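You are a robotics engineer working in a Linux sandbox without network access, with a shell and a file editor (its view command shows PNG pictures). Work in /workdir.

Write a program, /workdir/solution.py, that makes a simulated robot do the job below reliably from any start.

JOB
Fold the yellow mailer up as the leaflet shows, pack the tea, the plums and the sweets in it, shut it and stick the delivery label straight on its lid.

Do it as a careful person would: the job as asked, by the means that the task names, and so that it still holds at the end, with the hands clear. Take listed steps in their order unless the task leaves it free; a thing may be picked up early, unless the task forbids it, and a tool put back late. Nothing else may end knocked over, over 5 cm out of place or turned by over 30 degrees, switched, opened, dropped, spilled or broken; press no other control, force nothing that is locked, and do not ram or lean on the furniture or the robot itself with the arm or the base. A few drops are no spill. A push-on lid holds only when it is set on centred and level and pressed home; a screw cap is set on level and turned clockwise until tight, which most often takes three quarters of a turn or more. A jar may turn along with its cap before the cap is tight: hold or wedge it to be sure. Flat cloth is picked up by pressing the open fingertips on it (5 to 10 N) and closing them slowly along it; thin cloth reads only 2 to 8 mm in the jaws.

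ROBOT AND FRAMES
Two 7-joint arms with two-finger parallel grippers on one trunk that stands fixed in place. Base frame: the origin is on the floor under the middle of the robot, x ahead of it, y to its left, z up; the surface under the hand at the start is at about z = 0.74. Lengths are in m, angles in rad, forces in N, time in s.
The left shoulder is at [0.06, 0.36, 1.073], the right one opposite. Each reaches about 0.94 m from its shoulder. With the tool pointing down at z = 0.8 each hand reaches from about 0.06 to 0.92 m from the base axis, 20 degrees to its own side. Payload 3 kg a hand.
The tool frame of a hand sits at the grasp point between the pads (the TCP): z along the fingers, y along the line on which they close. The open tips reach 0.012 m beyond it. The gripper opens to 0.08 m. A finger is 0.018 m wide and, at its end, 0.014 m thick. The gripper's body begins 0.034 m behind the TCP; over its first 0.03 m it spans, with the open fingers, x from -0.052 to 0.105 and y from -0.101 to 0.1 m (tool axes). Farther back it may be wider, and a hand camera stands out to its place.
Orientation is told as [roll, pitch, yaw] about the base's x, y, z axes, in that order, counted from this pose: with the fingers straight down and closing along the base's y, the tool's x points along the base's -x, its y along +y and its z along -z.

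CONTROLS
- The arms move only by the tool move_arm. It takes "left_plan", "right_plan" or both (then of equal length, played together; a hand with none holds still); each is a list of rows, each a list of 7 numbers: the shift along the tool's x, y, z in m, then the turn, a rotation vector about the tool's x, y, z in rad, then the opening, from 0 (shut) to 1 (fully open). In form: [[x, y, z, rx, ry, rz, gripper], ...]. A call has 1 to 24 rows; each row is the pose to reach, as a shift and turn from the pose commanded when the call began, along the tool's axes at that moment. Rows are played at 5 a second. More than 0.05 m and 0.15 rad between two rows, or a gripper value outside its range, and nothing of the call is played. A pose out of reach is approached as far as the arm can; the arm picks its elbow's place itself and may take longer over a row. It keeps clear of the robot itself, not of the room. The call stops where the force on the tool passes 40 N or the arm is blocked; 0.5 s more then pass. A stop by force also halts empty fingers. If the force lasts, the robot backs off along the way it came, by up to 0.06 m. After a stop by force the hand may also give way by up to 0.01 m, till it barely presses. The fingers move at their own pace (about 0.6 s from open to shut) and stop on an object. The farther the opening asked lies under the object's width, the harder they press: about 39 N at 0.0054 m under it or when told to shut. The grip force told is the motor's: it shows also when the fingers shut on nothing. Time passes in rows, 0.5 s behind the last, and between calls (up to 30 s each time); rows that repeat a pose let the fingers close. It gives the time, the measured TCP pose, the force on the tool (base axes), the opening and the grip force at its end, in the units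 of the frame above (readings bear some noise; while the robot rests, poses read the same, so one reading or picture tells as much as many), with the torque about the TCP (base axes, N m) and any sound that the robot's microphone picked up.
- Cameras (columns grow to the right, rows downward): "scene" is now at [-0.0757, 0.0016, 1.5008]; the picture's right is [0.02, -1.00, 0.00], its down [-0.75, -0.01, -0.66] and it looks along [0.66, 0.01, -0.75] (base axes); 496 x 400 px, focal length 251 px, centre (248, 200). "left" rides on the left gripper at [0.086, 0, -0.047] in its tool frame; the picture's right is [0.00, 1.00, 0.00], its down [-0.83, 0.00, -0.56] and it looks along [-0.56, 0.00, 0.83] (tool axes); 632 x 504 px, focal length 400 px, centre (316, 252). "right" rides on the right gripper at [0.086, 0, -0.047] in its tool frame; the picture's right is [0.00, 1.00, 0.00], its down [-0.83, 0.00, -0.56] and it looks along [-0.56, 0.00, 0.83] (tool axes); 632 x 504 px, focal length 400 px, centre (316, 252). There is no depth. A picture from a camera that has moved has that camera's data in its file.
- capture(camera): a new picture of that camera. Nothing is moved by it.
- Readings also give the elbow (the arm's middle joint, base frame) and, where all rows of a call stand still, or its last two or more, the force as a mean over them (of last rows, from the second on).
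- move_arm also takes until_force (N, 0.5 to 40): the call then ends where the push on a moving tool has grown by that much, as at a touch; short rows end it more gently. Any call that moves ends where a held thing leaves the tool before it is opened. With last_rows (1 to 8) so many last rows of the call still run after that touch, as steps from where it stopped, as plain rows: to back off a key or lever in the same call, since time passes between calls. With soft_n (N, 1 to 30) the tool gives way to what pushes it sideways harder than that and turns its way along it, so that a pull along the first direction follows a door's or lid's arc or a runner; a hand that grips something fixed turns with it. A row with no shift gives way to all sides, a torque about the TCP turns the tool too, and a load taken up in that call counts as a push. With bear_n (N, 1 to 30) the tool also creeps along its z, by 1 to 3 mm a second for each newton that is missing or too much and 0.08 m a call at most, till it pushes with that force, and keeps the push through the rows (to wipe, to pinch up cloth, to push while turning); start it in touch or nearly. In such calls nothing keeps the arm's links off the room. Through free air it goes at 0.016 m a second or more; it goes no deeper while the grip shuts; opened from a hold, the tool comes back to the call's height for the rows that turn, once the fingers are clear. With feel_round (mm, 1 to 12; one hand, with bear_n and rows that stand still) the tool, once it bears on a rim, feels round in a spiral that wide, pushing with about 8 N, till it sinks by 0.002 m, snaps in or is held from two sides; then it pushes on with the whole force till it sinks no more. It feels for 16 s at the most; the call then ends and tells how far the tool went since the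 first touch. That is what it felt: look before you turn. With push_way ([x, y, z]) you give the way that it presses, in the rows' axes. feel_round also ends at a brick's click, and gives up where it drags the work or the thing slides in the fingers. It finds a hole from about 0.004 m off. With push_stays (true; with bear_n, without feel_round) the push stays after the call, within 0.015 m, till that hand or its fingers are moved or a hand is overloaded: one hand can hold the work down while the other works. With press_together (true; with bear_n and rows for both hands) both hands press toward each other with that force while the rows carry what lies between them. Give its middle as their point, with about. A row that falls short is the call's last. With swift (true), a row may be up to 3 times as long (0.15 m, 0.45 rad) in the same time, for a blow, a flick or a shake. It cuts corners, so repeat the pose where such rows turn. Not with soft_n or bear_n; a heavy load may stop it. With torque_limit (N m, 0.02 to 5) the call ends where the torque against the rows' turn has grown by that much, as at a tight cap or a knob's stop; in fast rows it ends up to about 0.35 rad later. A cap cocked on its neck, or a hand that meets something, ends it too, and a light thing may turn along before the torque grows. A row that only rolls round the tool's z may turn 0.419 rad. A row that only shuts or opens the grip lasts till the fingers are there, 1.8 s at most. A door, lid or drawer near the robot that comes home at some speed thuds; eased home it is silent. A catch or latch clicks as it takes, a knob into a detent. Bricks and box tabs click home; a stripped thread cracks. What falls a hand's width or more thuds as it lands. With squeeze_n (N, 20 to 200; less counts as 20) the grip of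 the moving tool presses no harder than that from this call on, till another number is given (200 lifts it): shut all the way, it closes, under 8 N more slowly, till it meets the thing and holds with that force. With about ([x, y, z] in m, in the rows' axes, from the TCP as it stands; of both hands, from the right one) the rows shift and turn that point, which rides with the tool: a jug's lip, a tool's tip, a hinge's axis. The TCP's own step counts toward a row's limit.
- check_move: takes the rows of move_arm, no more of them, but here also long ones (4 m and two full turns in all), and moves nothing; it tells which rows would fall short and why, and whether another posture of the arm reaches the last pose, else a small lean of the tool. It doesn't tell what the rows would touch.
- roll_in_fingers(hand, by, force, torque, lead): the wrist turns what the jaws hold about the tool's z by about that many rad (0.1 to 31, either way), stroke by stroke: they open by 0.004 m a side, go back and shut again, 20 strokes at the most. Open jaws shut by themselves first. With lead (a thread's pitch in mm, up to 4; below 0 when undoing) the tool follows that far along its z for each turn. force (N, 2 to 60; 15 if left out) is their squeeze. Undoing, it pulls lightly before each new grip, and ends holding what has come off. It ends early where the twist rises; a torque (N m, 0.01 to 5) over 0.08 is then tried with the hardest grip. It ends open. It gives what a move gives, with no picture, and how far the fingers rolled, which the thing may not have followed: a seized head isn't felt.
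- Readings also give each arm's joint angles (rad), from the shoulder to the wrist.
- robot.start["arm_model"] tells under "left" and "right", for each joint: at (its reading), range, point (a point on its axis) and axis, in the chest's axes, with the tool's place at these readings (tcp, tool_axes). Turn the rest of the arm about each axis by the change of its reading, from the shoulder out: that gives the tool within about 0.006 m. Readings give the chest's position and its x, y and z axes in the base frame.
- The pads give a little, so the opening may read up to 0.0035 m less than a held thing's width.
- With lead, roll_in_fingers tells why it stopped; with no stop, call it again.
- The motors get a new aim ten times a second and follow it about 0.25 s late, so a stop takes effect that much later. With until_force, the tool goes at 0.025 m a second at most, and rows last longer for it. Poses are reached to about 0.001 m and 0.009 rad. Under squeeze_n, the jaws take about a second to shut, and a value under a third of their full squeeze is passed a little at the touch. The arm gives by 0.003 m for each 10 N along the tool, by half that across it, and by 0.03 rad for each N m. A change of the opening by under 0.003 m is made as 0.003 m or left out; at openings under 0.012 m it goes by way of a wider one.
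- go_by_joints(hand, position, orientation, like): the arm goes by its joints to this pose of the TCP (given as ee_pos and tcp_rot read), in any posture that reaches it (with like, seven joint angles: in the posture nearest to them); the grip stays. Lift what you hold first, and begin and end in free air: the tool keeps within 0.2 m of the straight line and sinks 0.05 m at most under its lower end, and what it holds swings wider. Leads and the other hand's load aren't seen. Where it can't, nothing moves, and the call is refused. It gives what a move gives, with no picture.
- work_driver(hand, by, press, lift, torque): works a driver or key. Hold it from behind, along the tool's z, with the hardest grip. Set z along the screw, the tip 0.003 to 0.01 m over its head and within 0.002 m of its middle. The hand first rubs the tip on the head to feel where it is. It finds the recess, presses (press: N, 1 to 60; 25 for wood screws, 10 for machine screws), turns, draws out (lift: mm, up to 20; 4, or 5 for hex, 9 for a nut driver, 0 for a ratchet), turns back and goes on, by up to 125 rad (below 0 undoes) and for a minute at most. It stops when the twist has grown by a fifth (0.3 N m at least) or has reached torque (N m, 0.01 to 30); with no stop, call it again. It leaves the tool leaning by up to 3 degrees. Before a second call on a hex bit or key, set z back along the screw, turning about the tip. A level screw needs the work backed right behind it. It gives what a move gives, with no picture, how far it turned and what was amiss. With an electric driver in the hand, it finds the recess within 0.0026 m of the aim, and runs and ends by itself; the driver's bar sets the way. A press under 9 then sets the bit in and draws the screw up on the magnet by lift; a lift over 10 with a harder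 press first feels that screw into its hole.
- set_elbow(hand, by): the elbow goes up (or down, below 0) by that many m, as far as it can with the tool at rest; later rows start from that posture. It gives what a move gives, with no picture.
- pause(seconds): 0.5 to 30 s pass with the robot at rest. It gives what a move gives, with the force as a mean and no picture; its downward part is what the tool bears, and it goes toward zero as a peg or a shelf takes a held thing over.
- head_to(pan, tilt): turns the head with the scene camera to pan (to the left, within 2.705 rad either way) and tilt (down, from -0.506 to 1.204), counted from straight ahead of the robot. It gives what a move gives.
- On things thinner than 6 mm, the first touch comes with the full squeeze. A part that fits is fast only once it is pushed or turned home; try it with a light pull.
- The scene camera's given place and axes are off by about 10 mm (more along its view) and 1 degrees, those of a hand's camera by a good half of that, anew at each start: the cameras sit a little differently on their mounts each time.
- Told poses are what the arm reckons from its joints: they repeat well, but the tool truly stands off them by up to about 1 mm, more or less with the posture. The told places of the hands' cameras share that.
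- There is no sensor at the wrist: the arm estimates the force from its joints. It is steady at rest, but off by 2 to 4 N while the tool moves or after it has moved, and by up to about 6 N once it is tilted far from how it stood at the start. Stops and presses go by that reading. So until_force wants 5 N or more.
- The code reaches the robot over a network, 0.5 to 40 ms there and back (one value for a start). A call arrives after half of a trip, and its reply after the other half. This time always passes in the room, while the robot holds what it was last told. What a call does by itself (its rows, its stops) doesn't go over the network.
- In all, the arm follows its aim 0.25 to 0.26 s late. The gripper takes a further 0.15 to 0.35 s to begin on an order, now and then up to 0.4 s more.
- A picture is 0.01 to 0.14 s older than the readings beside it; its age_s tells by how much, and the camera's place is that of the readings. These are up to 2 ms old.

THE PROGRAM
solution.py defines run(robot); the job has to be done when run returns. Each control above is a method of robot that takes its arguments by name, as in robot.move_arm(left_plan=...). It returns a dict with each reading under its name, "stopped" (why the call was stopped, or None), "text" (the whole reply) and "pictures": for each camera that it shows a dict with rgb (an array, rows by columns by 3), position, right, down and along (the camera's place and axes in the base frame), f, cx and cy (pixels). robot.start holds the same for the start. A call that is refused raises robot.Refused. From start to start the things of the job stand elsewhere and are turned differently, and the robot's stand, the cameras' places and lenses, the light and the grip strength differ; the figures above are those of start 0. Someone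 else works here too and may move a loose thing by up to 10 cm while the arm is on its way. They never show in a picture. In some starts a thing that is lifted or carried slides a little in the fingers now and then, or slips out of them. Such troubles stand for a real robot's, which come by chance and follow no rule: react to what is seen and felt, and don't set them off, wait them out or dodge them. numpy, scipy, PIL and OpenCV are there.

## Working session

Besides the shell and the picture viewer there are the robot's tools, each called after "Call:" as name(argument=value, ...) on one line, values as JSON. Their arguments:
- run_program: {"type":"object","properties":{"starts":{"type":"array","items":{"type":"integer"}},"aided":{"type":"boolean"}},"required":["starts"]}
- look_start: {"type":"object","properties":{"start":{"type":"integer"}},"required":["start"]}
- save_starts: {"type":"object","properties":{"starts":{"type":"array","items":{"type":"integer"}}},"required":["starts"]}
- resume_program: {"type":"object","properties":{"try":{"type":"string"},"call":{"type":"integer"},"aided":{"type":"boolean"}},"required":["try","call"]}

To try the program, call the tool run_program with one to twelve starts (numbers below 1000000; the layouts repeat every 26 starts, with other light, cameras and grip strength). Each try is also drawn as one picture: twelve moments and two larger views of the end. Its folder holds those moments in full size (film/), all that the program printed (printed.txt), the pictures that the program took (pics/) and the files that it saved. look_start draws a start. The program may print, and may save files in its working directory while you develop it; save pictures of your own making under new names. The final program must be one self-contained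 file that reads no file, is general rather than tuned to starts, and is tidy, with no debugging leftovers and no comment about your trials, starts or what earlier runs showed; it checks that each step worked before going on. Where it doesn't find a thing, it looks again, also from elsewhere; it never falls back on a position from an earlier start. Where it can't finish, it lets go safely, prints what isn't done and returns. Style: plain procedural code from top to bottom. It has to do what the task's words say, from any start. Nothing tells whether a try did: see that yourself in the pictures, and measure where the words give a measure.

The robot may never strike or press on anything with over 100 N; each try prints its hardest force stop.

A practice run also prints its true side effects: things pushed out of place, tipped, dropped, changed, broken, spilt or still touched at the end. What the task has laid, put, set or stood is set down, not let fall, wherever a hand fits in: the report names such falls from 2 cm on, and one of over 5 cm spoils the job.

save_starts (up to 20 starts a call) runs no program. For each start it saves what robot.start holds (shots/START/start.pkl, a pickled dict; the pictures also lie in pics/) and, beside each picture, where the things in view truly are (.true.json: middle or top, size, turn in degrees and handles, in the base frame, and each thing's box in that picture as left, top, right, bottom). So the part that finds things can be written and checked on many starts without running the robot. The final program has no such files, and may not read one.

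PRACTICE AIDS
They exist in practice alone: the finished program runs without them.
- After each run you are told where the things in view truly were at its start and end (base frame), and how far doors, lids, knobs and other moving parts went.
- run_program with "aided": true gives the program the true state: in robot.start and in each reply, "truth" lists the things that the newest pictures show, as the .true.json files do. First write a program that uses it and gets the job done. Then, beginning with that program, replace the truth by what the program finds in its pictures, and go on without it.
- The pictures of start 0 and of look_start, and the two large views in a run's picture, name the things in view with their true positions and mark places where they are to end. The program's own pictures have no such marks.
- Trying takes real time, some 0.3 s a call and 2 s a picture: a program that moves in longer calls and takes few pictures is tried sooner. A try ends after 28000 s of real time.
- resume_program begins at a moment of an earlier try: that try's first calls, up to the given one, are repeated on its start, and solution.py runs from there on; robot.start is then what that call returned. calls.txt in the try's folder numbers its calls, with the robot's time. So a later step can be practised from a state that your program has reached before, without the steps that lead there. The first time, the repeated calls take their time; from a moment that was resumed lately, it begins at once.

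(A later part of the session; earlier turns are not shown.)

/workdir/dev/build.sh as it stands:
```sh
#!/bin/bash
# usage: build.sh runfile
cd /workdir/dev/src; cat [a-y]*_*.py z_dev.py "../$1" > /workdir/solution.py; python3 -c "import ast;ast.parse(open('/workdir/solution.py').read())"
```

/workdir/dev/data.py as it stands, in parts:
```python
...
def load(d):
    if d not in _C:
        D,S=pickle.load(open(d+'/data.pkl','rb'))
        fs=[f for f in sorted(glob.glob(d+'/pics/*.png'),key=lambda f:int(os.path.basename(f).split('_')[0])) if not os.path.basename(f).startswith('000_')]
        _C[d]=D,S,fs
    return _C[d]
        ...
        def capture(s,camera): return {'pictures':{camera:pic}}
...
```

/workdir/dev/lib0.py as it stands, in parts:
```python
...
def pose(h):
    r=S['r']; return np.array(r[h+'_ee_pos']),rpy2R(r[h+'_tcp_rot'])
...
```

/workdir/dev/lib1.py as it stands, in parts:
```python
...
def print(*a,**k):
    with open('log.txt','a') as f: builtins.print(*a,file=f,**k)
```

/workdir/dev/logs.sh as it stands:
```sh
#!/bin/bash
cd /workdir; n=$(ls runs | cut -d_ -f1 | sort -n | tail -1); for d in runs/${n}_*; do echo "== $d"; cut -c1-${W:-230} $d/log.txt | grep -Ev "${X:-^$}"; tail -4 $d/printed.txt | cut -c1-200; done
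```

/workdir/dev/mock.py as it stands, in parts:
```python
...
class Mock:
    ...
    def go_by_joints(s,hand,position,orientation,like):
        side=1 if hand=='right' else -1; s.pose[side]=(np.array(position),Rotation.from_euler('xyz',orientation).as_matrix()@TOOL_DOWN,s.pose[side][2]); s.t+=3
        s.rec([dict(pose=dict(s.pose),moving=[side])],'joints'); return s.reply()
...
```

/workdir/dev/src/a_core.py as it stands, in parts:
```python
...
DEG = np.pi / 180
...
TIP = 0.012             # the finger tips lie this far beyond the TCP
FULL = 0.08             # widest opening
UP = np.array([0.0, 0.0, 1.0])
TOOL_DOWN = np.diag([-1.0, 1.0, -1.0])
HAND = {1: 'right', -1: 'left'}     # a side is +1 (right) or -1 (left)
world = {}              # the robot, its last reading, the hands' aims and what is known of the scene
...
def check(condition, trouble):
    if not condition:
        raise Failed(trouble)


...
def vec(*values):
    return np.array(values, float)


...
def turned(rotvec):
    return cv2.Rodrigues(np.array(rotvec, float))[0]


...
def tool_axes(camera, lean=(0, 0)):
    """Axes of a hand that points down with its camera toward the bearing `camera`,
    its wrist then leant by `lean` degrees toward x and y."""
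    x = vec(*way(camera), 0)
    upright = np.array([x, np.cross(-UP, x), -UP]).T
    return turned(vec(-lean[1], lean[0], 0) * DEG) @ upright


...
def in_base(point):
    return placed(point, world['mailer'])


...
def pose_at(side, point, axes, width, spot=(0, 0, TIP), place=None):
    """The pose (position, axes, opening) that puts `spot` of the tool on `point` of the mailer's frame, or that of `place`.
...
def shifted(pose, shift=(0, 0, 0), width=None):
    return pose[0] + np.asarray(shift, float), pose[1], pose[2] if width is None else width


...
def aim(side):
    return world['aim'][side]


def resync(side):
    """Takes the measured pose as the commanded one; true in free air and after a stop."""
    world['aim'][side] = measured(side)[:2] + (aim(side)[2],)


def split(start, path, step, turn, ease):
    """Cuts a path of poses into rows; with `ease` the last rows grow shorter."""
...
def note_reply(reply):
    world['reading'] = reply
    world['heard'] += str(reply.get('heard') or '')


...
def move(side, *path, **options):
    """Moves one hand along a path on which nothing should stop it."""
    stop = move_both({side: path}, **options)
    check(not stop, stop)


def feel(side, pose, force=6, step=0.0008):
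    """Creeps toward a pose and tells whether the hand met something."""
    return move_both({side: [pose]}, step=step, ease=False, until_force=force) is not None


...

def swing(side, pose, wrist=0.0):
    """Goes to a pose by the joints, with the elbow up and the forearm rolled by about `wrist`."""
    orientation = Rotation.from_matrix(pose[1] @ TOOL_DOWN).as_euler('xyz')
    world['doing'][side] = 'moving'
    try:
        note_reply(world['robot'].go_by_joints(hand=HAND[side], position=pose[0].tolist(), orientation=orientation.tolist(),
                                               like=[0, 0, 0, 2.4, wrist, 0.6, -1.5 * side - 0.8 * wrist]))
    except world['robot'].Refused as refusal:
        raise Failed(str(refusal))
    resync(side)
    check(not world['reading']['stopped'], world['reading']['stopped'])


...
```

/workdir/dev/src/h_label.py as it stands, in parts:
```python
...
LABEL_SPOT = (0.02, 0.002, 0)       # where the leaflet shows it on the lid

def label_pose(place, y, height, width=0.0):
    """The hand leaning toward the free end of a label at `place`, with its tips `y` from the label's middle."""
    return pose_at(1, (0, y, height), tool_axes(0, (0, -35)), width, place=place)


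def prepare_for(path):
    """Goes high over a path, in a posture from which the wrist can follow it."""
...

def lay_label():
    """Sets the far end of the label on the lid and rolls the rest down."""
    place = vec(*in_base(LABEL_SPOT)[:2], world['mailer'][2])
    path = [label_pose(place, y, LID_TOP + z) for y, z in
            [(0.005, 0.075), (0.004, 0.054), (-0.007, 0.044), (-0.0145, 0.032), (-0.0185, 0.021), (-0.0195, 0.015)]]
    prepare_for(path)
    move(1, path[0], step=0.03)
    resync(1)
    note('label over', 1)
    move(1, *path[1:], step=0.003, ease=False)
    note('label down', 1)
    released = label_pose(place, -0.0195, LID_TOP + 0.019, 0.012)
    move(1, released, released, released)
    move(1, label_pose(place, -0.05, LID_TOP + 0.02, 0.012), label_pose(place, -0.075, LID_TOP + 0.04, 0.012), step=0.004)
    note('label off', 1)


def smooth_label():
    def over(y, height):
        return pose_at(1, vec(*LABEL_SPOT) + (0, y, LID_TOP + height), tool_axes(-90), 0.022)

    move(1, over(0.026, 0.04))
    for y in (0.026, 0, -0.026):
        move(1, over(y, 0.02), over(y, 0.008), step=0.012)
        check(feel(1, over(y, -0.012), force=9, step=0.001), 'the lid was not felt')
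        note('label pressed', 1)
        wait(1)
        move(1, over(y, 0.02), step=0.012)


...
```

View /workdir/m1.png

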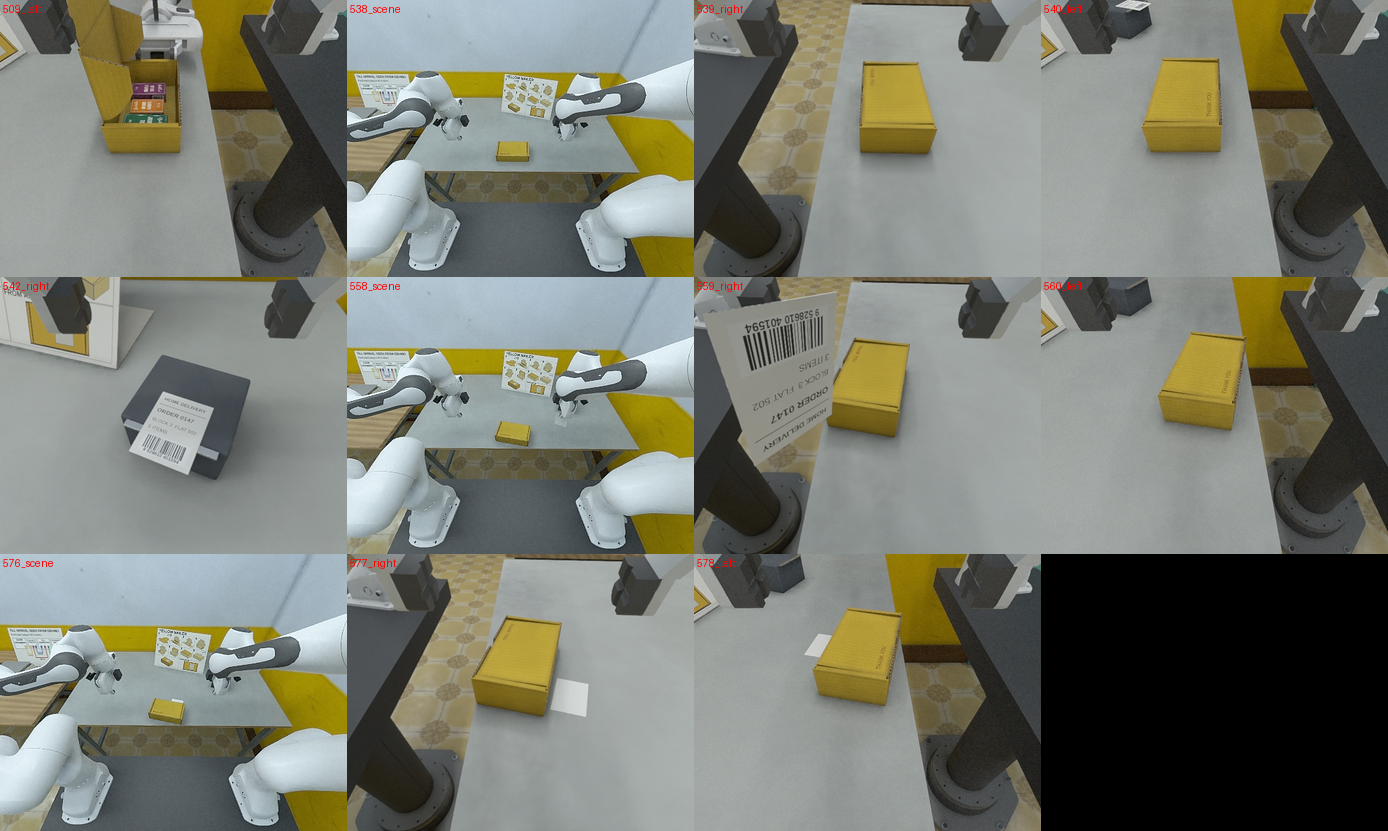

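```bash
cd /workdir && python3 - <<'EOF'
import re
p='dev/src/a_core.py'; s=open(p).read()
s=s.replace('''def swing(side, pose, wrist=0.0):
    """Goes to a pose by the joints, with the elbow up and the forearm rolled by about `wrist`."""
    orientation = Rotation.from_matrix(pose[1] @ TOOL_DOWN).as_euler('xyz')
    world['doing'][side] = 'moving'
    try:
        note_reply(world['robot'].go_by_joints(hand=HAND[side], position=pose[0].tolist(), orientation=orientation.tolist(),
                                               like=[0, 0, 0, 2.4, wrist, 0.6, -1.5 * side - 0.8 * wrist]))
''','''def swing(side, pose, wrist=0.0):
    """Goes to a pose by the joints, with the forearm rolled by about `wrist`.
    The right elbow stays up; the left one goes out, which leaves more room between the arms."""
    orientation = Rotation.from_matrix(pose[1] @ TOOL_DOWN).as_euler('xyz')
    like = [0, 0, 0, 2.4, wrist, 0.6, -1.5 - 0.8 * wrist] if side > 0 else [1.5, -1.1, -1.2, 2.6, -1.0, 1.3, -0.6]
    world['doing'][side] = 'moving'
    try:
        note_reply(world['robot'].go_by_joints(hand=HAND[side], position=pose[0].tolist(), orientation=orientation.tolist(), like=like))
''')
open(p,'w').write(s)

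p='dev/src/h_label.py'; s=open(p).read()
a=s.index('def lay_label'); b=s.index('def smooth_label')
s=s[:a]+'''def laying_path(place):
    """The far end of the label meets the lid, and the rest is rolled down till only the pinched end stands up."""
    hanging = [label_pose(place, y, LID_TOP + z) for y, z in [(0.005, 0.075), (0.004, 0.054), (-0.007, 0.044), (-0.0145, 0.032), (-0.018, 0.021)]]
    return hanging + [label_pose(place, y, LID_TOP + z, lean=lean) for y, z, lean in [(-0.017, 0.013, 25), (-0.014, 0.011, 10), (-0.012, 0.012, -6)]]


def peel_finger_off(place):
    """The rear finger pins the label to the lid while the front one, which sticks to the glue, draws away."""
    def opening(width, height, lean):
        return pose_at(1, (0, -0.0115, LID_TOP + height), tool_axes(0, (0, lean)), width, (0, width / 2, TIP), place)

    move(1, *[opening(width, 0.0145, lean) for width, lean in [(0.012, 6), (0.018, 8), (0.024, 10), (0.03, 13), (0.03, 13)]], ease=False)
    note('label opened', 1)
    check(feel(1, opening(0.03, 0.0, 13), force=8), 'the label was not felt')
    position, axes, width = aim(1)
    note('label pinned', 1)
    move(1, *[(position + axes[:, 1] * (wider - width) / 2, axes, wider) for wider in [*np.arange(width, FULL, 0.004), FULL, FULL]], ease=False)
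    note('label peeled', 1)
    move(1, shifted(aim(1), UP * 0.03), step=0.008)
    note('label off', 1)


def lay_label():
    place = vec(*in_base(LABEL_SPOT)[:2], world['mailer'][2])
    path = laying_path(place)
    prepare_for(path)
    move(1, path[0], step=0.03)
    resync(1)
    note('label over', 1)
    move(1, *path[1:5], step=0.003, ease=False)
    note('label touching', 1)
    move(1, *path[5:], step=0.003, turn=0.08, ease=False)
    note('label down', 1)
    peel_finger_off(place)


'''+s[b:]
s=s.replace('''def label_pose(place, y, height, width=0.0):''','''def label_pose(place, y, height, width=0.0, lean=35):''').replace('tool_axes(0, (0, -35))','tool_axes(0, (0, -lean))')
open(p,'w').write(s)
EOF
cat > dev/r6.py <<'EOF'
_note = note
def note(tag, side=None):
    if tag.startswith('label'):
        for c in ('left', 'right'): world['robot'].capture(camera=c)
    _note(tag, side)
def job():
    global LID_TOP
    LID_TOP = 0.003
    yield 'finding the things', survey, (), ()
    yield 'label', stick_label, (), ()
def attempt(step, *a, panels=()): return step(*a)
EOF
dev/build.sh r6.py
```

```text
(no output)
```

Call:
run_program(starts=[2,23,22], aided=true)

```text
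start 2: the program ran to its end; ended at 101 s after 86 calls; force stops 0; side effects: none; picture: runs/071_start2/film.png
truly, at the start (base frame, m): yellow mailer middle [0.528, -0.043, 0.741], turned -104.0 degrees; tea middle [0.733, 0.33, 0.752], turned -66.0 degrees; yellow mailer inside top [0.532, -0.044, 0.743], turned -104.0 degrees; plums middle [0.501, 0.236, 0.751], turned 81.0 degrees; sweets middle [0.589, 0.349, 0.749], turned -41.0 degrees; delivery label middle [0.684, -0.313, 0.815], turned -88.0 degrees; label feeder middle [0.726, -0.312, 0.777], turned -88.0 degrees; yellow mailer right lid wing middle [0.672, -0.191, 0.741], turned to 0.0 degrees (shut 90.0, open 0.0); yellow mailer right back ear middle [0.584, -0.18, 0.741], turned to 0.0 degrees (shut 90.0, open 0.0); yellow mailer lid middle [0.698, -0.084, 0.741], turned to -0.0 degrees (shut 90.0, open 0.0); yellow mailer left inner wall middle [0.575, 0.148, 0.741], turned to 0.0 degrees (shut 90.0, open 0.0); yellow mailer back wall middle [0.614, -0.064, 0.741], turned to -0.0 degrees (shut 90.0, open 0.0); yellow mailer right outer wall middle [0.498, -0.168, 0.741], turned to -0.0 degrees (shut 90.0, open 0.0); yellow mailer right wall top middle [0.49, -0.201, 0.741], turned to 0.0 degrees (shut 90.0, open 0.0); yellow mailer right inner wall middle [0.482, -0.233, 0.741], turned to 0.0 degrees (shut 90.0, open 0.0); yellow mailer tuck flap middle [0.778, -0.104, 0.741], turned to -0.0 degrees (shut 90.0, open 0.0)
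truly, at the end (base frame, m): yellow mailer middle [0.535, -0.045, 0.741], turned -103.0 degrees; tea middle [0.733, 0.33, 0.752], turned -66.0 degrees; yellow mailer inside top [0.539, -0.046, 0.743], turned -103.0 degrees; plums middle [0.501, 0.236, 0.751], turned 81.0 degrees; sweets middle [0.589, 0.349, 0.749], turned -41.0 degrees; delivery label middle [0.547, -0.067, 0.743], turned -104.0 degrees; yellow mailer left inner wall middle [0.578, 0.146, 0.742], turned to -0.0 degrees (shut 90.0, open 0.0); yellow mailer right inner wall middle [0.491, -0.237, 0.742], turned to -0.0 degrees (shut 90.0, open 0.0); yellow mailer left wall top middle [0.571, 0.113, 0.742], turned to -0.0 degrees (shut 90.0, open 0.0); yellow mailer right wall top middle [0.499, -0.204, 0.742], turned to -0.0 degrees (shut 90.0, open 0.0); yellow mailer left outer wall middle [0.563, 0.08, 0.742], turned to 0.1 degrees (shut 90.0, open 0.0); yellow mailer right outer wall middle [0.506, -0.171, 0.742], turned to 0.0 degrees (shut 90.0, open 0.0); yellow mailer left front ear middle [0.477, 0.091, 0.742], turned to 0.2 degrees (shut 90.0, open 0.0); yellow mailer right front ear middle [0.424, -0.144, 0.742], turned to 0.0 degrees (shut 90.0, open 0.0); yellow mailer left back ear middle [0.646, 0.053, 0.742], turned to 0.2 degrees (shut 90.0, open 0.0); yellow mailer right back ear middle [0.593, -0.182, 0.742], turned to 0.0 degrees (shut 90.0, open 0.0)
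truly, parts that move: yellow mailer right lid wing turns from 90 (shut) to 0 (open) degrees: 0 at the start, 0 to 0 on the way, 0 at the end; yellow mailer right back ear turns from 90 (shut) to 0 (open) degrees: 0 at the start, 0 to 0 on the way, 0 at the end; yellow mailer lid turns from 90 (shut) to 0 (open) degrees: -0 at the start, -0 to -0 on the way, 0 at the end; yellow mailer left inner wall turns from 90 (shut) to 0 (open) degrees: 0 at the start, 0 to 0 on the way, -0 at the end; yellow mailer back wall turns from 90 (shut) to 0 (open) degrees: -0 at the start, -0 to -0 on the way, -0 at the end; yellow mailer right outer wall turns from 90 (shut) to 0 (open) degrees: -0 at the start, -0 to -0 on the way, 0 at the end; yellow mailer right wall top turns from 90 (shut) to 0 (open) degrees: 0 at the start, 0 to 0 on the way, -0 at the end; yellow mailer right inner wall turns from 90 (shut) to 0 (open) degrees: 0 at the start, 0 to 0 on the way, -0 at the end
The mailer is folded, packed, shut and labelled.

start 23: the program ran to its end; ended at 103 s after 86 calls; force stops 0; side effects: none; picture: runs/071_start23/film.png
truly, at the start (base frame, m): yellow mailer middle [0.539, 0.122, 0.741], turned -74.0 degrees; tea middle [0.6, 0.364, 0.752], turned 102.0 degrees; yellow mailer inside top [0.543, 0.123, 0.743], turned -74.0 degrees; plums middle [0.543, 0.462, 0.751], turned 142.0 degrees; sweets middle [0.755, 0.51, 0.749], turned -38.0 degrees; delivery label middle [0.69, -0.156, 0.815], turned -58.0 degrees; yellow mailer left inner wall middle [0.485, 0.311, 0.741], turned to 0.0 degrees (shut 90.0, open 0.0); yellow mailer left wall top middle [0.494, 0.279, 0.741], turned to 0.0 degrees (shut 90.0, open 0.0); yellow mailer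 left outer wall middle [0.503, 0.246, 0.741], turned to -0.0 degrees (shut 90.0, open 0.0); yellow mailer left back ear middle [0.589, 0.262, 0.741], turned to 0.0 degrees (shut 90.0, open 0.0); yellow mailer left front ear middle [0.422, 0.214, 0.741], turned to -0.0 degrees (shut 90.0, open 0.0); yellow mailer right front ear middle [0.488, -0.018, 0.741], turned to -0.0 degrees (shut 90.0, open 0.0); yellow mailer left lid wing middle [0.677, 0.275, 0.741], turned to 0.0 degrees (shut 90.0, open 0.0); yellow mailer front wall middle [0.454, 0.098, 0.741], turned to 0.0 degrees (shut 90.0, open 0.0); yellow mailer right outer wall middle [0.574, -0.002, 0.741], turned to -0.0 degrees (shut 90.0, open 0.0); yellow mailer right wall top middle [0.584, -0.035, 0.741], turned to 0.0 degrees (shut 90.0, open 0.0)
truly, at the end (base frame, m): yellow mailer middle [0.552, 0.127, 0.741], turned -74.0 degrees; tea middle [0.6, 0.364, 0.752], turned 102.0 degrees; yellow mailer inside top [0.556, 0.128, 0.743], turned -74.0 degrees; plums middle [0.543, 0.462, 0.751], turned 142.0 degrees; sweets middle [0.755, 0.51, 0.749], turned -38.0 degrees; delivery label middle [0.565, 0.11, 0.743], turned -74.0 degrees; yellow mailer right inner wall middle [0.607, -0.061, 0.742], turned to -0.0 degrees (shut 90.0, open 0.0); label feeder middle [0.727, -0.133, 0.777], turned -58.0 degrees; yellow mailer right wall top middle [0.598, -0.029, 0.742], turned to -0.0 degrees (shut 90.0, open 0.0); yellow mailer left inner wall middle [0.498, 0.315, 0.742], turned to -0.0 degrees (shut 90.0, open 0.0); yellow mailer right outer wall middle [0.588, 0.003, 0.742], turned to 0.0 degrees (shut 90.0, open 0.0); yellow mailer left wall top middle [0.507, 0.284, 0.742], turned to 0.0 degrees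 (shut 90.0, open 0.0); yellow mailer right front ear middle [0.503, -0.013, 0.742], turned to 0.0 degrees (shut 90.0, open 0.0); yellow mailer left front ear middle [0.436, 0.219, 0.742], turned to 0.2 degrees (shut 90.0, open 0.0); yellow mailer left outer wall middle [0.516, 0.251, 0.742], turned to 0.1 degrees (shut 90.0, open 0.0); yellow mailer right back ear middle [0.669, 0.036, 0.742], turned to 0.0 degrees (shut 90.0, open 0.0)
truly, parts that move: yellow mailer left inner wall turns from 90 (shut) to 0 (open) degrees: 0 at the start, 0 to 0 on the way, -0 at the end; yellow mailer left wall top turns from 90 (shut) to 0 (open) degrees: 0 at the start, 0 to 0 on the way, 0 at the end; yellow mailer left outer wall turns from 90 (shut) to 0 (open) degrees: -0 at the start, -0 to 0.2 on the way, 0.1 at the end; yellow mailer left back ear turns from 90 (shut) to 0 (open) degrees: 0 at the start, 0 to 0.2 on the way, 0.2 at the end; yellow mailer left front ear turns from 90 (shut) to 0 (open) degrees: -0 at the start, -0 to 0.2 on the way, 0.2 at the end; yellow mailer right front ear turns from 90 (shut) to 0 (open) degrees: -0 at the start, -0 to -0 on the way, 0 at the end; yellow mailer left lid wing turns from 90 (shut) to 0 (open) degrees: 0 at the start, 0 to 0 on the way, 0 at the end; yellow mailer front wall turns from 90 (shut) to 0 (open) degrees: 0 at the start, 0 to 0 on the way, 0 at the end
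The mailer is folded, packed, shut and labelled.

start 22: the program ran to its end; ended at 98 s after 86 calls; force stops 0; side effects: none; picture: runs/071_start22/film.png
truly, at the start (base frame, m): yellow mailer middle [0.46, 0.097, 0.741], turned -97.0 degrees; tea middle [0.634, 0.433, 0.752], turned 60.0 degrees; yellow mailer inside top [0.463, 0.096, 0.743], turned -97.0 degrees; plums middle [0.319, 0.364, 0.751], turned 56.0 degrees; sweets middle [0.55, 0.552, 0.749], turned 24.0 degrees; delivery label middle [0.541, -0.235, 0.815], turned -77.0 degrees; yellow mailer left inner wall middle [0.485, 0.291, 0.741], turned to 0.0 degrees (shut 90.0, open 0.0); yellow mailer left wall top middle [0.48, 0.258, 0.741], turned to 0.0 degrees (shut 90.0, open 0.0); yellow mailer left front ear middle [0.389, 0.227, 0.741], turned to -0.0 degrees (shut 90.0, open 0.0); yellow mailer back wall middle [0.547, 0.085, 0.741], turned to -0.0 degrees (shut 90.0, open 0.0); yellow mailer right back ear middle [0.53, -0.034, 0.741], turned to 0.0 degrees (shut 90.0, open 0.0); yellow mailer left outer wall middle [0.476, 0.225, 0.741], turned to -0.0 degrees (shut 90.0, open 0.0); yellow mailer right lid wing middle [0.619, -0.034, 0.741], turned to 0.0 degrees (shut 90.0, open 0.0); yellow mailer lid middle [0.633, 0.074, 0.741], turned to -0.0 degrees (shut 90.0, open 0.0); yellow mailer right outer wall middle [0.443, -0.031, 0.741], turned to -0.0 degrees (shut 90.0, open 0.0); yellow mailer right wall top middle [0.439, -0.065, 0.741], turned to 0.0 degrees (shut 90.0, open 0.0)
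truly, at the end (base frame, m): yellow mailer middle [0.462, 0.097, 0.742], turned -97.0 degrees; tea middle [0.634, 0.433, 0.752], turned 60.0 degrees; yellow mailer inside top [0.466, 0.097, 0.743], turned -97.0 degrees; plums middle [0.319, 0.364, 0.751], turned 56.0 degrees; sweets middle [0.55, 0.552, 0.749], turned 24.0 degrees; delivery label middle [0.541, -0.235, 0.815], turned -77.0 degrees; yellow mailer left inner wall middle [0.486, 0.292, 0.742], turned to 0.0 degrees (shut 90.0, open 0.0); yellow mailer right inner wall middle [0.438, -0.097, 0.742], turned to -0.0 degrees (shut 90.0, open 0.0); yellow mailer left wall top middle [0.482, 0.259, 0.742], turned to 0.0 degrees (shut 90.0, open 0.0); yellow mailer right wall top middle [0.442, -0.064, 0.742], turned to -0.0 degrees (shut 90.0, open 0.0); yellow mailer left outer wall middle [0.478, 0.225, 0.742], turned to 0.0 degrees (shut 90.0, open 0.0); yellow mailer left front ear middle [0.391, 0.227, 0.742], turned to 0.0 degrees (shut 90.0, open 0.0); yellow mailer right outer wall middle [0.446, -0.031, 0.742], turned to 0.0 degrees (shut 90.0, open 0.0); yellow mailer right front ear middle [0.361, -0.012, 0.742], turned to 0.0 degrees (shut 90.0, open 0.0); yellow mailer left back ear middle [0.563, 0.206, 0.742], turned to 0.0 degrees (shut 90.0, open 0.0); label feeder middle [0.583, -0.226, 0.777], turned -77.0 degrees
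truly, parts that move: yellow mailer left inner wall turns from 90 (shut) to 0 (open) degrees: 0 at the start, 0 to 0 on the way, 0 at the end; yellow mailer left wall top turns from 90 (shut) to 0 (open) degrees: 0 at the start, 0 to 0 on the way, 0 at the end; yellow mailer left front ear turns from 90 (shut) to 0 (open) degrees: -0 at the start, -0 to -0 on the way, 0 at the end; yellow mailer back wall turns from 90 (shut) to 0 (open) degrees: -0 at the start, -0 to -0 on the way, -0 at the end; yellow mailer right back ear turns from 90 (shut) to 0 (open) degrees: 0 at the start, 0 to 0 on the way, 0 at the end; yellow mailer left outer wall turns from 90 (shut) to 0 (open) degrees: -0 at the start, -0 to -0 on the way, 0 at the end; yellow mailer right lid wing turns from 90 (shut) to 0 (open) degrees: 0 at the start, 0 to 0 on the way, 0 at the end; yellow mailer lid turns from 90 (shut) to 0 (open) degrees: -0 at the start, -0 to -0 on the way, 0 at the end
The mailer is folded, packed, shut and labelled.
```

```bash
cd /workdir && W=170 X='^    |^survey|^t.. edge' dev/logs.sh
```

```text
== runs/071_start2
label [ 0.683  -0.3123 -1.544 ] (0.07507286965847015, 0.06002873554825783) [[56, 56]] 1.6581205
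   label err [-1.   0.7] -0.5
t22 c19 DONE finding the things
label [ 0.6835 -0.3125 -1.5478] (0.08088739216327667, 0.06066093221306801) [[52, 52]] 1.6447349
posture 0 [ 0.25 -0.05 -0.2   2.47 -0.22  0.12 -1.34] every row is in reach
t34 c27 label lifted: M[1,-0,-0]t0 | r[-1,0,0]w33.3 label[225. 216.  79.] y16 t0 [0.815, 0.823] 
t36 c30 label pinched: M[1,-0,-0]t0 | r[-1,0,0]w0.3 label[224. 219.  88.] y15 t7 [0.815, 0.84] 
t41 c34 label peeled: M[1,-0,-0]t0 | r[0,-1,1]w0.3 label[221. 231. 232.] y16 t58 [0.938, 1.006] 
posture 0 [-0.64 -0.27  1.25  2.39 -0.46  0.48 -0.3 ] every row is in reach
t46 c39 label over: M[1,-0,-0]t0 | r[-1,0,3]w0.3 label[19. 18. 60.] y-0 t59 [0.766, 0.834] 
t51 c42 label touching: M[1,-0,-0]t0 | r[-2,0,2]w0.3 label[20.  5. 22.] y-0 t25 [0.743, 0.78] 
t54 c45 label down: M[-0,3,-0]t0 | r[0,-1,2]w0.3 label[19. 16. 19.] y-0 t5 [0.743, 0.774] 
t55 c48 label opened: M[1,4,-0]t0 | r[1,-1,2]w30.3 label[19. 17. 20.] y-0 t11 [0.743, 0.777] 
t58 c51 label pinned: M[1,5,1]t0 | r[0,-1,2]w30.3 label[19. 28. 15.] y-1 t2 [0.743, 0.768] 
t62 c54 label peeled: M[2,7,1]t0 | r[0,1,2]w78.0 label[19. 24.  3.] y-0 t0 [0.743, 0.744] 
t63 c57 label off: M[2,7,1]t0 | r[0,-1,0]w78.0 label[19. 24.  3.] y-0 t0 [0.743, 0.744] 
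t70 c62 LOOK3 fit0.97 at 0.535 -0.046 -103 err[0.3,0.3,-0.0]  || 
t78 c67 label pressed: M[0,-0,0]t0 | r[1,-1,2]w23.1 label[18. 16.  3.] y-1 t0 [0.743, 0.744] 
t85 c73 label pressed: M[-1,-0,0]t0 | r[-1,0,2]w23.1 label[18. 16.  3.] y-1 t0 [0.743, 0.744] 
t92 c79 label pressed: M[-1,-0,0]t0 | r[0,0,1]w23.1 label[18. 16.  3.] y-1 t0 [0.743, 0.744] 
t101 c86 LOOK3 fit0.97 at 0.535 -0.045 -103 err[0.1,-0.4,-0.1]  || 
t101 c86 DONE label
The mailer is folded, packed, shut and labelled.
== runs/071_start22
label [ 0.5427 -0.2355 -1.3531] (0.07211733609437943, 0.06036567687988281) [[55, 55]] 1.6759171
   label err [ 1.7 -0.5] -0.5
t23 c19 DONE finding the things
label [ 0.5427 -0.2352 -1.3532] (0.0805157944560051, 0.061644576489925385) [[52, 52]] 1.632182
posture 0 [ 0.39 -0.44 -0.23  2.84 -0.49  0.13 -1.17] every row is in reach
   TEXT 25 right hand out of reach, approached as far as the arm can: row 5 (row 5: joint 6 at its end (1 is at the shoulder); short by 0.005 m and 0.017 rad)
t32 c27 label lifted: M[0,-0,0]t0 | r[2,1,0]w32.8 label[319. 123.  75.] y20 t0 [0.815, 0.816] 
t34 c30 label pinched: M[0,-0,0]t0 | r[1,0,-1]w0.0 label[319. 123.  75.] y20 t0 [0.815, 0.816] 
t40 c34 label peeled: M[0,-0,0]t0 | r[3,0,1]w0.0 label[319. 123.  75.] y20 t0 [0.815, 0.816] 
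posture 0 [ 1.42  0.07 -0.5   2.18 -0.77  0.74  0.02] every row is in reach
t46 c39 label over: M[0,-0,0]t0 | r[3,1,0]w0.0 label[319. 123.  75.] y20 t0 [0.815, 0.816] 
t50 c42 label touching: M[0,-0,0]t0 | r[3,0,0]w0.0 label[319. 123.  75.] y20 t0 [0.815, 0.816] 
t53 c45 label down: M[0,-0,0]t0 | r[1,-1,1]w0.0 label[319. 123.  75.] y20 t0 [0.815, 0.816] 
t55 c48 label opened: M[0,-0,0]t0 | r[1,1,1]w29.5 label[319. 123.  75.] y20 t0 [0.815, 0.816] 
t58 c51 label pinned: M[0,-0,0]t0 | r[1,0,3]w29.5 label[319. 123.  75.] y20 t0 [0.815, 0.816] 
t62 c54 label peeled: M[-0,2,0]t0 | r[1,1,2]w78.1 label[319. 123.  75.] y20 t0 [0.815, 0.816] 
t63 c57 label off: M[-0,1,0]t0 | r[1,1,1]w78.1 label[319. 123.  75.] y20 t0 [0.815, 0.816] 
t66 c62 LOOK3 fit0.97 at 0.461 0.097 -97 err[1.1,0.5,-0.1]  || 
t75 c67 label pressed: M[0,-0,0]t0 | r[2,-1,2]w22.9 label[320. 119.  75.] y20 t0 [0.815, 0.816] 
t82 c73 label pressed: M[0,-0,0]t0 | r[2,1,1]w22.9 label[320. 119.  75.] y20 t0 [0.815, 0.816] 
t89 c79 label pressed: M[0,-0,0]t0 | r[1,0,1]w23.0 label[320. 119.  75.] y20 t0 [0.815, 0.816] 
t98 c86 LOOK3 fit0.97 at 0.462 0.097 -97 err[1.0,0.6,-0.1]  || 
t98 c86 DONE label
The mailer is folded, packed, shut and labelled.
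== runs/071_start23
label [ 0.6915 -0.1562 -1.0086] (0.07138535380363464, 0.06041387841105461) [[54, 54]] 1.5755651
   label err [ 1.5 -0.2] 0.2
t23 c19 DONE finding the things
label [ 0.6911 -0.1559 -1.0059] (0.07469024509191513, 0.06023310124874115) [[54, 54]] 1.6825304
posture 0 [-0.09  0.06  0.41  2.29  0.55  0.23 -2.32] every row is in reach
t37 c27 label lifted: M[-1,-1,-0]t0 | r[2,0,-1]w33.6 label[307.  69.  79.] y16 t0 [0.815, 0.823] 
t39 c30 label pinched: M[-1,-1,-0]t0 | r[-2,0,-1]w0.4 label[306.  71.  88.] y16 t7 [0.815, 0.841] 
t44 c34 label peeled: M[-1,-1,-0]t0 | r[0,1,-1]w0.4 label[302.  82. 232.] y16 t58 [0.938, 1.005] 
posture 0 [ 0.79  0.22 -0.03  2.04 -0.69  0.42 -0.51] every row is in reach
t50 c39 label over: M[-1,-1,-0]t0 | r[2,1,-1]w0.4 label[18. 18. 59.] y-0 t59 [0.765, 0.833] 
t55 c42 label touching: M[-1,-1,-0]t0 | r[1,0,-2]w0.4 label[18.  6. 22.] y-0 t25 [0.743, 0.781] 
t58 c45 label down: M[-2,1,-0]t0 | r[-1,0,1]w0.4 label[18. 16. 19.] y-0 t5 [0.743, 0.774] 
t59 c48 label opened: M[-2,6,-0]t0 | r[1,1,1]w30.4 label[18. 20. 20.] y-0 t9 [0.743, 0.776] 
t62 c51 label pinned: M[-1,7,-0]t0 | r[1,0,2]w30.4 label[18. 23. 21.] y-0 t24 [0.743, 0.778] 
t66 c54 label peeled: M[-2,12,-0]t0 | r[2,0,3]w78.0 label[18. 20.  3.] y-0 t0 [0.743, 0.744] 
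t67 c57 label off: M[-2,12,-0]t0 | r[1,0,0]w78.0 label[18. 20.  3.] y-0 t0 [0.743, 0.744] 
t71 c62 LOOK3 fit0.97 at 0.551 0.126 -74 err[1.8,-1.0,0.2]  || 
t80 c67 label pressed: M[-1,-0,-0]t0 | r[1,0,0]w21.8 label[18.  7.  3.] y-0 t0 [0.743, 0.744] 
t87 c73 label pressed: M[-2,-0,-0]t0 | r[1,1,-1]w22.0 label[18.  7.  3.] y-0 t0 [0.743, 0.744] 
t94 c79 label pressed: M[-2,-0,-0]t0 | r[1,0,2]w22.0 label[18.  8.  3.] y-0 t0 [0.743, 0.744] 
t102 c86 LOOK3 fit0.97 at 0.552 0.127 -74 err[1.8,-0.9,0.3]  || 
t102 c86 DONE label
The mailer is folded, packed, shut and labelled.
```

```bash
cd /workdir && cat > /tmp/t8.py <<'EOF'
import glob,os,numpy as np,cv2,sys
from PIL import Image
d='/workdir/runs/071_start2'
fs=[f for f in sorted(glob.glob(d+'/pics/*.png'),key=lambda f:int(os.path.basename(f).split('_')[0])) if not os.path.basename(f).startswith('000_')]
fs=fs[12:32]; print([os.path.basename(f)[:-4] for f in fs])
L=[f for f in fs if 'left' in f][3:9]; R=[f for f in fs if 'right' in f][2:8]
ims=[]
for f in L: ims.append(cv2.resize(np.array(Image.open(f).convert('RGB'))[::-1,::-1][40:250,200:460],(260,210)))
for f in R: ims.append(cv2.resize(np.array(Image.open(f).convert('RGB'))[::-1,::-1],(260,210),interpolation=cv2.INTER_AREA))
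W=np.vstack([np.hstack(ims[:6]),np.hstack(ims[6:])]); Image.fromarray((255*(W/255.)**0.8).astype(np.uint8)).save('/workdir/m1.png')
EOF
python3 /tmp/t8.py
```

```text
['031_left', '032_right', '034_left', '035_right', '039_left', '040_right', '045_left', '046_right', '048_left', '049_right', '052_left', '053_right', '055_left', '056_right', '058_left', '059_right', '062_left', '063_right', '065_left', '066_right']
```

View /workdir/m1.png

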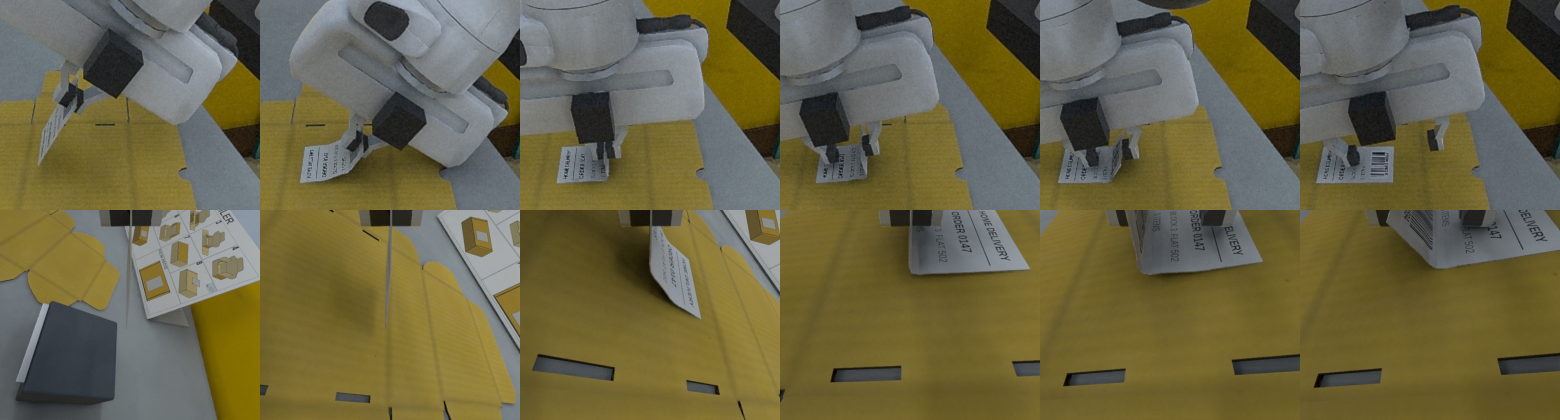

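```bash
cd /workdir && cat > /tmp/t9.py <<'EOF'
exec(open('/workdir/dev/data.py').read())
sys.path.insert(0,'/workdir/dev'); from ik import *
L=json.load(open('/workdir/dev/layouts.json'))
def best(pose):
    out={}
    for sw in (-0.25,-0.18,-0.1,0,0.1,0.18):
        for tag,q0 in (('n',[0.3,0.2,0,2.6,0,-0.2,-1.3]),('f+',[1.3,0.5,-0.8,2.6,2.1,0.5,-2.9]),('f-',[2,-0.7,-2,2.6,-2.1,0.5,0.3])):
            q,mg,err,P=ik(1,pose,np.array(q0,float),sw)
            if err<2e-3:
                k='f+' if q[4]>1.3 else 'f-' if q[4]<-1.3 else 'n'
                if mg.min()>out.get(k,(-1,))[0]: out[k]=(mg.min(),mg.argmin()+1,P[3],q)
    return out
for k in ['22','23','3','17','21','15','13','25','11','0','10','4','20','7']:
    l=L[k]; place=vec(*l['label'][:2],l['label'][2]*DEG)
    o=best(label_pose(place,-0.0202,0.072))
    print(k,np.round(l['label'],2),' | '.join(f"{t} {m:.2f} J{j} ey{e[1]:.2f} J6={q[5]:.1f}" for t,(m,j,e,q) in sorted(o.items())), np.round(o['f+'][3],1) if 'f+' in o else '')
EOF
time python3 /tmp/t9.py
```

```text
22 [  0.54  -0.24 -77.  ] f+ 0.48 J4 ey-0.07 J6=0.7 | f- 0.51 J5 ey-0.53 J6=0.5 [ 1.8  1.  -1.2  2.6  2.3  0.7 -3. ]
23 [  0.69  -0.16 -58.  ] f+ 0.52 J7 ey-0.09 J6=0.7 | f- 0.50 J1 ey-0.52 J6=0.4 | n 0.32 J6 ey-0.36 J6=-0.3 [ 1.4  1.  -1.1  2.1  2.   0.7 -3.1]
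3 [  0.41  -0.3  -99.  ] f+ 0.20 J4 ey-0.09 J6=0.4 | f- 0.15 J1 ey-0.35 J6=0.4 [ 2.1  0.9 -1.2  2.8  2.5  0.4 -2.8]
17 [   0.42   -0.1  -121.  ] f+ 0.07 J6 ey-0.10 J6=-0.5 | f- 0.17 J1 ey-0.39 J6=1.2 [ 1.6  0.7 -0.6  2.1  2.7 -0.5 -2.6]
21 [   0.43   -0.32 -125.  ] f+ 0.37 J5 ey-0.11 J6=-0.0 | f- 0.23 J4 ey-0.37 J6=0.5 | n 0.11 J4 ey-0.18 J6=-0.4 [ 1.7  0.7 -1.   2.6  2.5 -0.  -2.6]
15 [  0.46  -0.5  -68.  ] f- 0.49 J4 ey-0.63 J6=-0.0 | n 0.21 J6 ey-0.57 J6=-0.4 
13 [  0.46  -0.32 -72.  ] f+ 0.18 J4 ey-0.09 J6=0.8 | f- 0.18 J5 ey-0.57 J6=0.3 [ 1.8  0.9 -1.3  2.9  2.4  0.8 -3.4]
25 [  0.46  -0.39 -63.  ] f+ 0.00 J7 ey-0.09 J6=1.2 | f- 0.16 J5 ey-0.60 J6=0.1 | n 0.05 J4 ey-0.57 J6=-0.5 [ 1.5  1.  -1.4  2.9  2.2  1.2 -3.6]
11 [  0.47  -0.25 -98.  ] f+ 0.39 J4 ey-0.07 J6=0.4 | f- 0.34 J4 ey-0.43 J6=0.6 [ 2.   1.  -1.1  2.6  2.3  0.4 -2.5]
0 [  0.48  -0.38 -95.  ] f+ 0.29 J4 ey-0.08 J6=0.6 | f- 0.33 J4 ey-0.57 J6=0.5 [ 1.7  0.9 -1.2  2.7  2.4  0.6 -3.1]
10 [   0.49   -0.32 -120.  ] f+ 0.47 J5 ey-0.11 J6=0.0 | f- 0.36 J4 ey-0.41 J6=0.6 | n 0.16 J4 ey-0.14 J6=-0.4 [ 1.6  0.8 -1.   2.5  2.4  0.  -2.6]
4 [   0.48   -0.21 -125.  ] f+ 0.24 J6 ey-0.12 J6=-0.3 | f- 0.43 J4 ey-0.46 J6=1.1 [ 1.5  0.7 -0.7  2.2  2.5 -0.3 -2.6]
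20 [  0.53  -0.47 -75.  ] f+ 0.10 J7 ey-0.14 J6=1.1 | f- 0.56 J5 ey-0.62 J6=0.1 | n 0.14 J6 ey-0.58 J6=-0.4 [ 1.2  1.  -1.3  2.6  2.2  1.1 -3.5]
7 [  0.54  -0.5  -68.  ] f+ 0.00 J7 ey-0.16 J6=1.3 | f- 0.61 J6 ey-0.63 J6=0.0 | n 0.34 J6 ey-0.58 J6=-0.2 [ 1.   1.1 -1.3  2.5  2.1  1.3 -3.6]
real	0m11.254s
user	0m11.220s
sys	0m0.086s
```

```bash
cd /workdir && cat > /tmp/t9.py <<'EOF'
exec(open('/workdir/dev/data.py').read())
sys.path.insert(0,'/workdir/dev'); from ik import *
L=json.load(open('/workdir/dev/layouts.json'))
def up(pose,side=1):
    q,mg,err,P=ik(side,pose,np.array([0.3,0.2,0,2.6,0,0.1,-1.3]),0)
    return f"{mg.min():.2f}J{mg.argmin()+1}(5:{q[4]:+.1f} 6:{q[5]:+.1f})" if err<2e-3 else '      ---          '
print('lean 35 | 20 | 15 | 35,side+30 | 35,side-30 | 20,+25 | 20,-25 | left 35')
for k in ['22','23','3','17','21','15','13','25','11','0','10','4','20','7','24']:
    l=L[k]; place=vec(*l['label'][:2],l['label'][2]*DEG)
    def pose(lean,sd=0,side=1): return pose_at(side,(0,-0.025,0.07),tool_axes(0,(0,-lean))@turned([0,sd*DEG,0]),0,place=place)
    print('%2s'%k,'%.2f %.2f %4d'%tuple(l['label']),*[up(pose(*a)) for a in((35,),(20,),(15,),(35,30),(35,-30),(20,25),(20,-25))],up(pose(35,0,-1),-1))
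print(pose(0,30)[1][:,2])
EOF
time python3 /tmp/t9.py
```

```text
lean 35 | 20 | 15 | 35,side+30 | 35,side-30 | 20,+25 | 20,-25 | left 35
22 0.54 -0.23  -77       ---           0.35J4(5:+0.1 6:-0.2) 0.40J4(5:-0.3 6:-0.0) 0.54J4(5:-1.8 6:+0.4) 0.00J6(5:-1.3 6:-0.6) 0.55J4(5:-1.4 6:+0.4) 0.40J4(5:+0.2 6:-0.0) 0.82J2(5:-0.9 6:+0.8)
23 0.69 -0.16  -58 0.28J6(5:-0.8 6:-0.3) 0.72J6(5:+0.4 6:+0.1) 0.84J6(5:+0.2 6:+0.3) 0.29J6(5:+0.1 6:-0.3) 0.60J7(5:+0.9 6:+0.4) 0.91J6(5:-1.3 6:+0.3) 1.04J7(5:+0.7 6:+0.5) 0.56J2(5:-0.7 6:+1.0)
 3 0.41 -0.30  -99       ---           0.28J4(5:-2.2 6:+0.1) 0.24J4(5:-1.8 6:+0.0) 0.22J4(5:-1.5 6:+0.8)       ---           0.22J4(5:-1.3 6:+0.6) 0.20J4(5:+2.2 6:+0.3) 0.93J2(5:-0.9 6:+0.6)
17 0.42 -0.10 -121 0.00J6(5:+2.4 6:-0.6) 0.45J4(5:-1.0 6:+0.4) 0.44J4(5:-0.8 6:+0.3) 0.80J4(5:-0.7 6:+1.1)       ---           0.71J4(5:-0.5 6:+0.9) 0.00J6(5:+0.3 6:-0.6) 0.14J6(5:+0.9 6:-0.4)
21 0.43 -0.32 -125 0.00J6(5:+1.1 6:-0.6) 0.26J4(5:-1.6 6:+0.2) 0.23J4(5:-1.3 6:+0.2) 0.39J4(5:-1.0 6:+0.9)       ---           0.36J4(5:-0.9 6:+0.7)       ---           0.80J6(5:-1.0 6:+0.2)
15 0.46 -0.50  -68 0.00J6(5:-1.2 6:-0.6) 0.08J7(5:+1.3 6:+0.1) 0.31J7(5:+1.1 6:+0.2)       ---           0.02J7(5:+1.0 6:+0.9) 0.11J5(5:-2.7 6:+0.2) 0.35J7(5:+0.8 6:+0.7)       ---          
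13 0.46 -0.32  -72       ---           0.08J4(5:-0.4 6:-0.3) 0.13J4(5:-0.6 6:-0.2) 0.23J4(5:-2.3 6:+0.6) 0.17J4(5:-0.7 6:-0.0) 0.29J4(5:-1.9 6:+0.4) 0.30J4(5:+1.4 6:+0.5) 0.65J2(5:-0.7 6:+1.1)
25 0.46 -0.39  -63 0.00J6(5:-0.6 6:-0.6) 0.26J4(5:-1.3 6:-0.3) 0.16J4(5:-0.6 6:-0.1) 0.05J5(5:-2.8 6:+0.6)       ---           0.34J4(5:-2.5 6:+0.3) 0.34J7(5:+1.0 6:+0.7)       ---          
11 0.47 -0.25  -98       ---           0.41J4(5:-1.8 6:+0.1) 0.35J4(5:-1.3 6:+0.1) 0.43J4(5:-1.3 6:+0.7)       ---           0.43J4(5:-1.1 6:+0.6) 0.00J6(5:-0.8 6:-0.6) 0.98J2(5:-1.1 6:+0.5)
 0 0.48 -0.38  -95       ---           0.14J4(5:+0.1 6:-0.3) 0.18J4(5:+0.2 6:-0.1) 0.33J4(5:-1.9 6:+0.7) 0.00J6(5:-1.0 6:-0.6) 0.36J4(5:-1.5 6:+0.5) 0.36J4(5:+1.7 6:+0.4) 0.53J2(5:-0.7 6:+0.9)
10 0.49 -0.32 -120 0.00J6(5:+1.0 6:-0.6) 0.22J4(5:+0.4 6:-0.1) 0.35J4(5:-1.2 6:+0.1) 0.50J4(5:-1.1 6:+0.8)       ---           0.49J4(5:-0.9 6:+0.7)       ---           0.83J2(5:-0.9 6:+0.3)
 4 0.48 -0.21 -125 0.05J6(5:+1.9 6:-0.5) 0.37J4(5:-0.8 6:+0.1) 0.39J4(5:-0.8 6:+0.2) 0.68J4(5:-0.7 6:+1.0)       ---           0.63J4(5:-0.5 6:+0.8)       ---           0.46J6(5:+0.7 6:-0.1)
20 0.53 -0.47  -75 0.00J6(5:-0.9 6:-0.6) 0.30J7(5:+1.4 6:+0.1) 0.46J4(5:+1.0 6:+0.1)       ---           0.23J7(5:+1.0 6:+0.6) 0.57J4(5:-2.2 6:+0.2) 0.49J7(5:+1.0 6:+0.7)       ---          
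 7 0.54 -0.50  -68 0.03J6(5:-1.4 6:-0.6) 0.28J7(5:+1.2 6:+0.2) 0.53J4(5:+0.9 6:+0.2)       ---           0.23J7(5:+0.8 6:+0.8) 0.41J5(5:-2.5 6:+0.1) 0.47J7(5:+0.8 6:+0.8)       ---          
24 0.73 -0.41 -111 0.36J6(5:+0.5 6:-0.2) 0.77J6(5:-0.5 6:+0.2) 0.88J6(5:-0.3 6:+0.3) 1.06J2(5:-1.2 6:+0.7) 0.14J6(5:-1.1 6:-0.4) 1.08J2(5:-0.9 6:+0.7) 0.90J6(5:+1.3 6:+0.3)       ---          
[-0.1792 -0.4668 -0.866 ]
real	0m6.006s
user	0m6.156s
sys	0m0.040s
```

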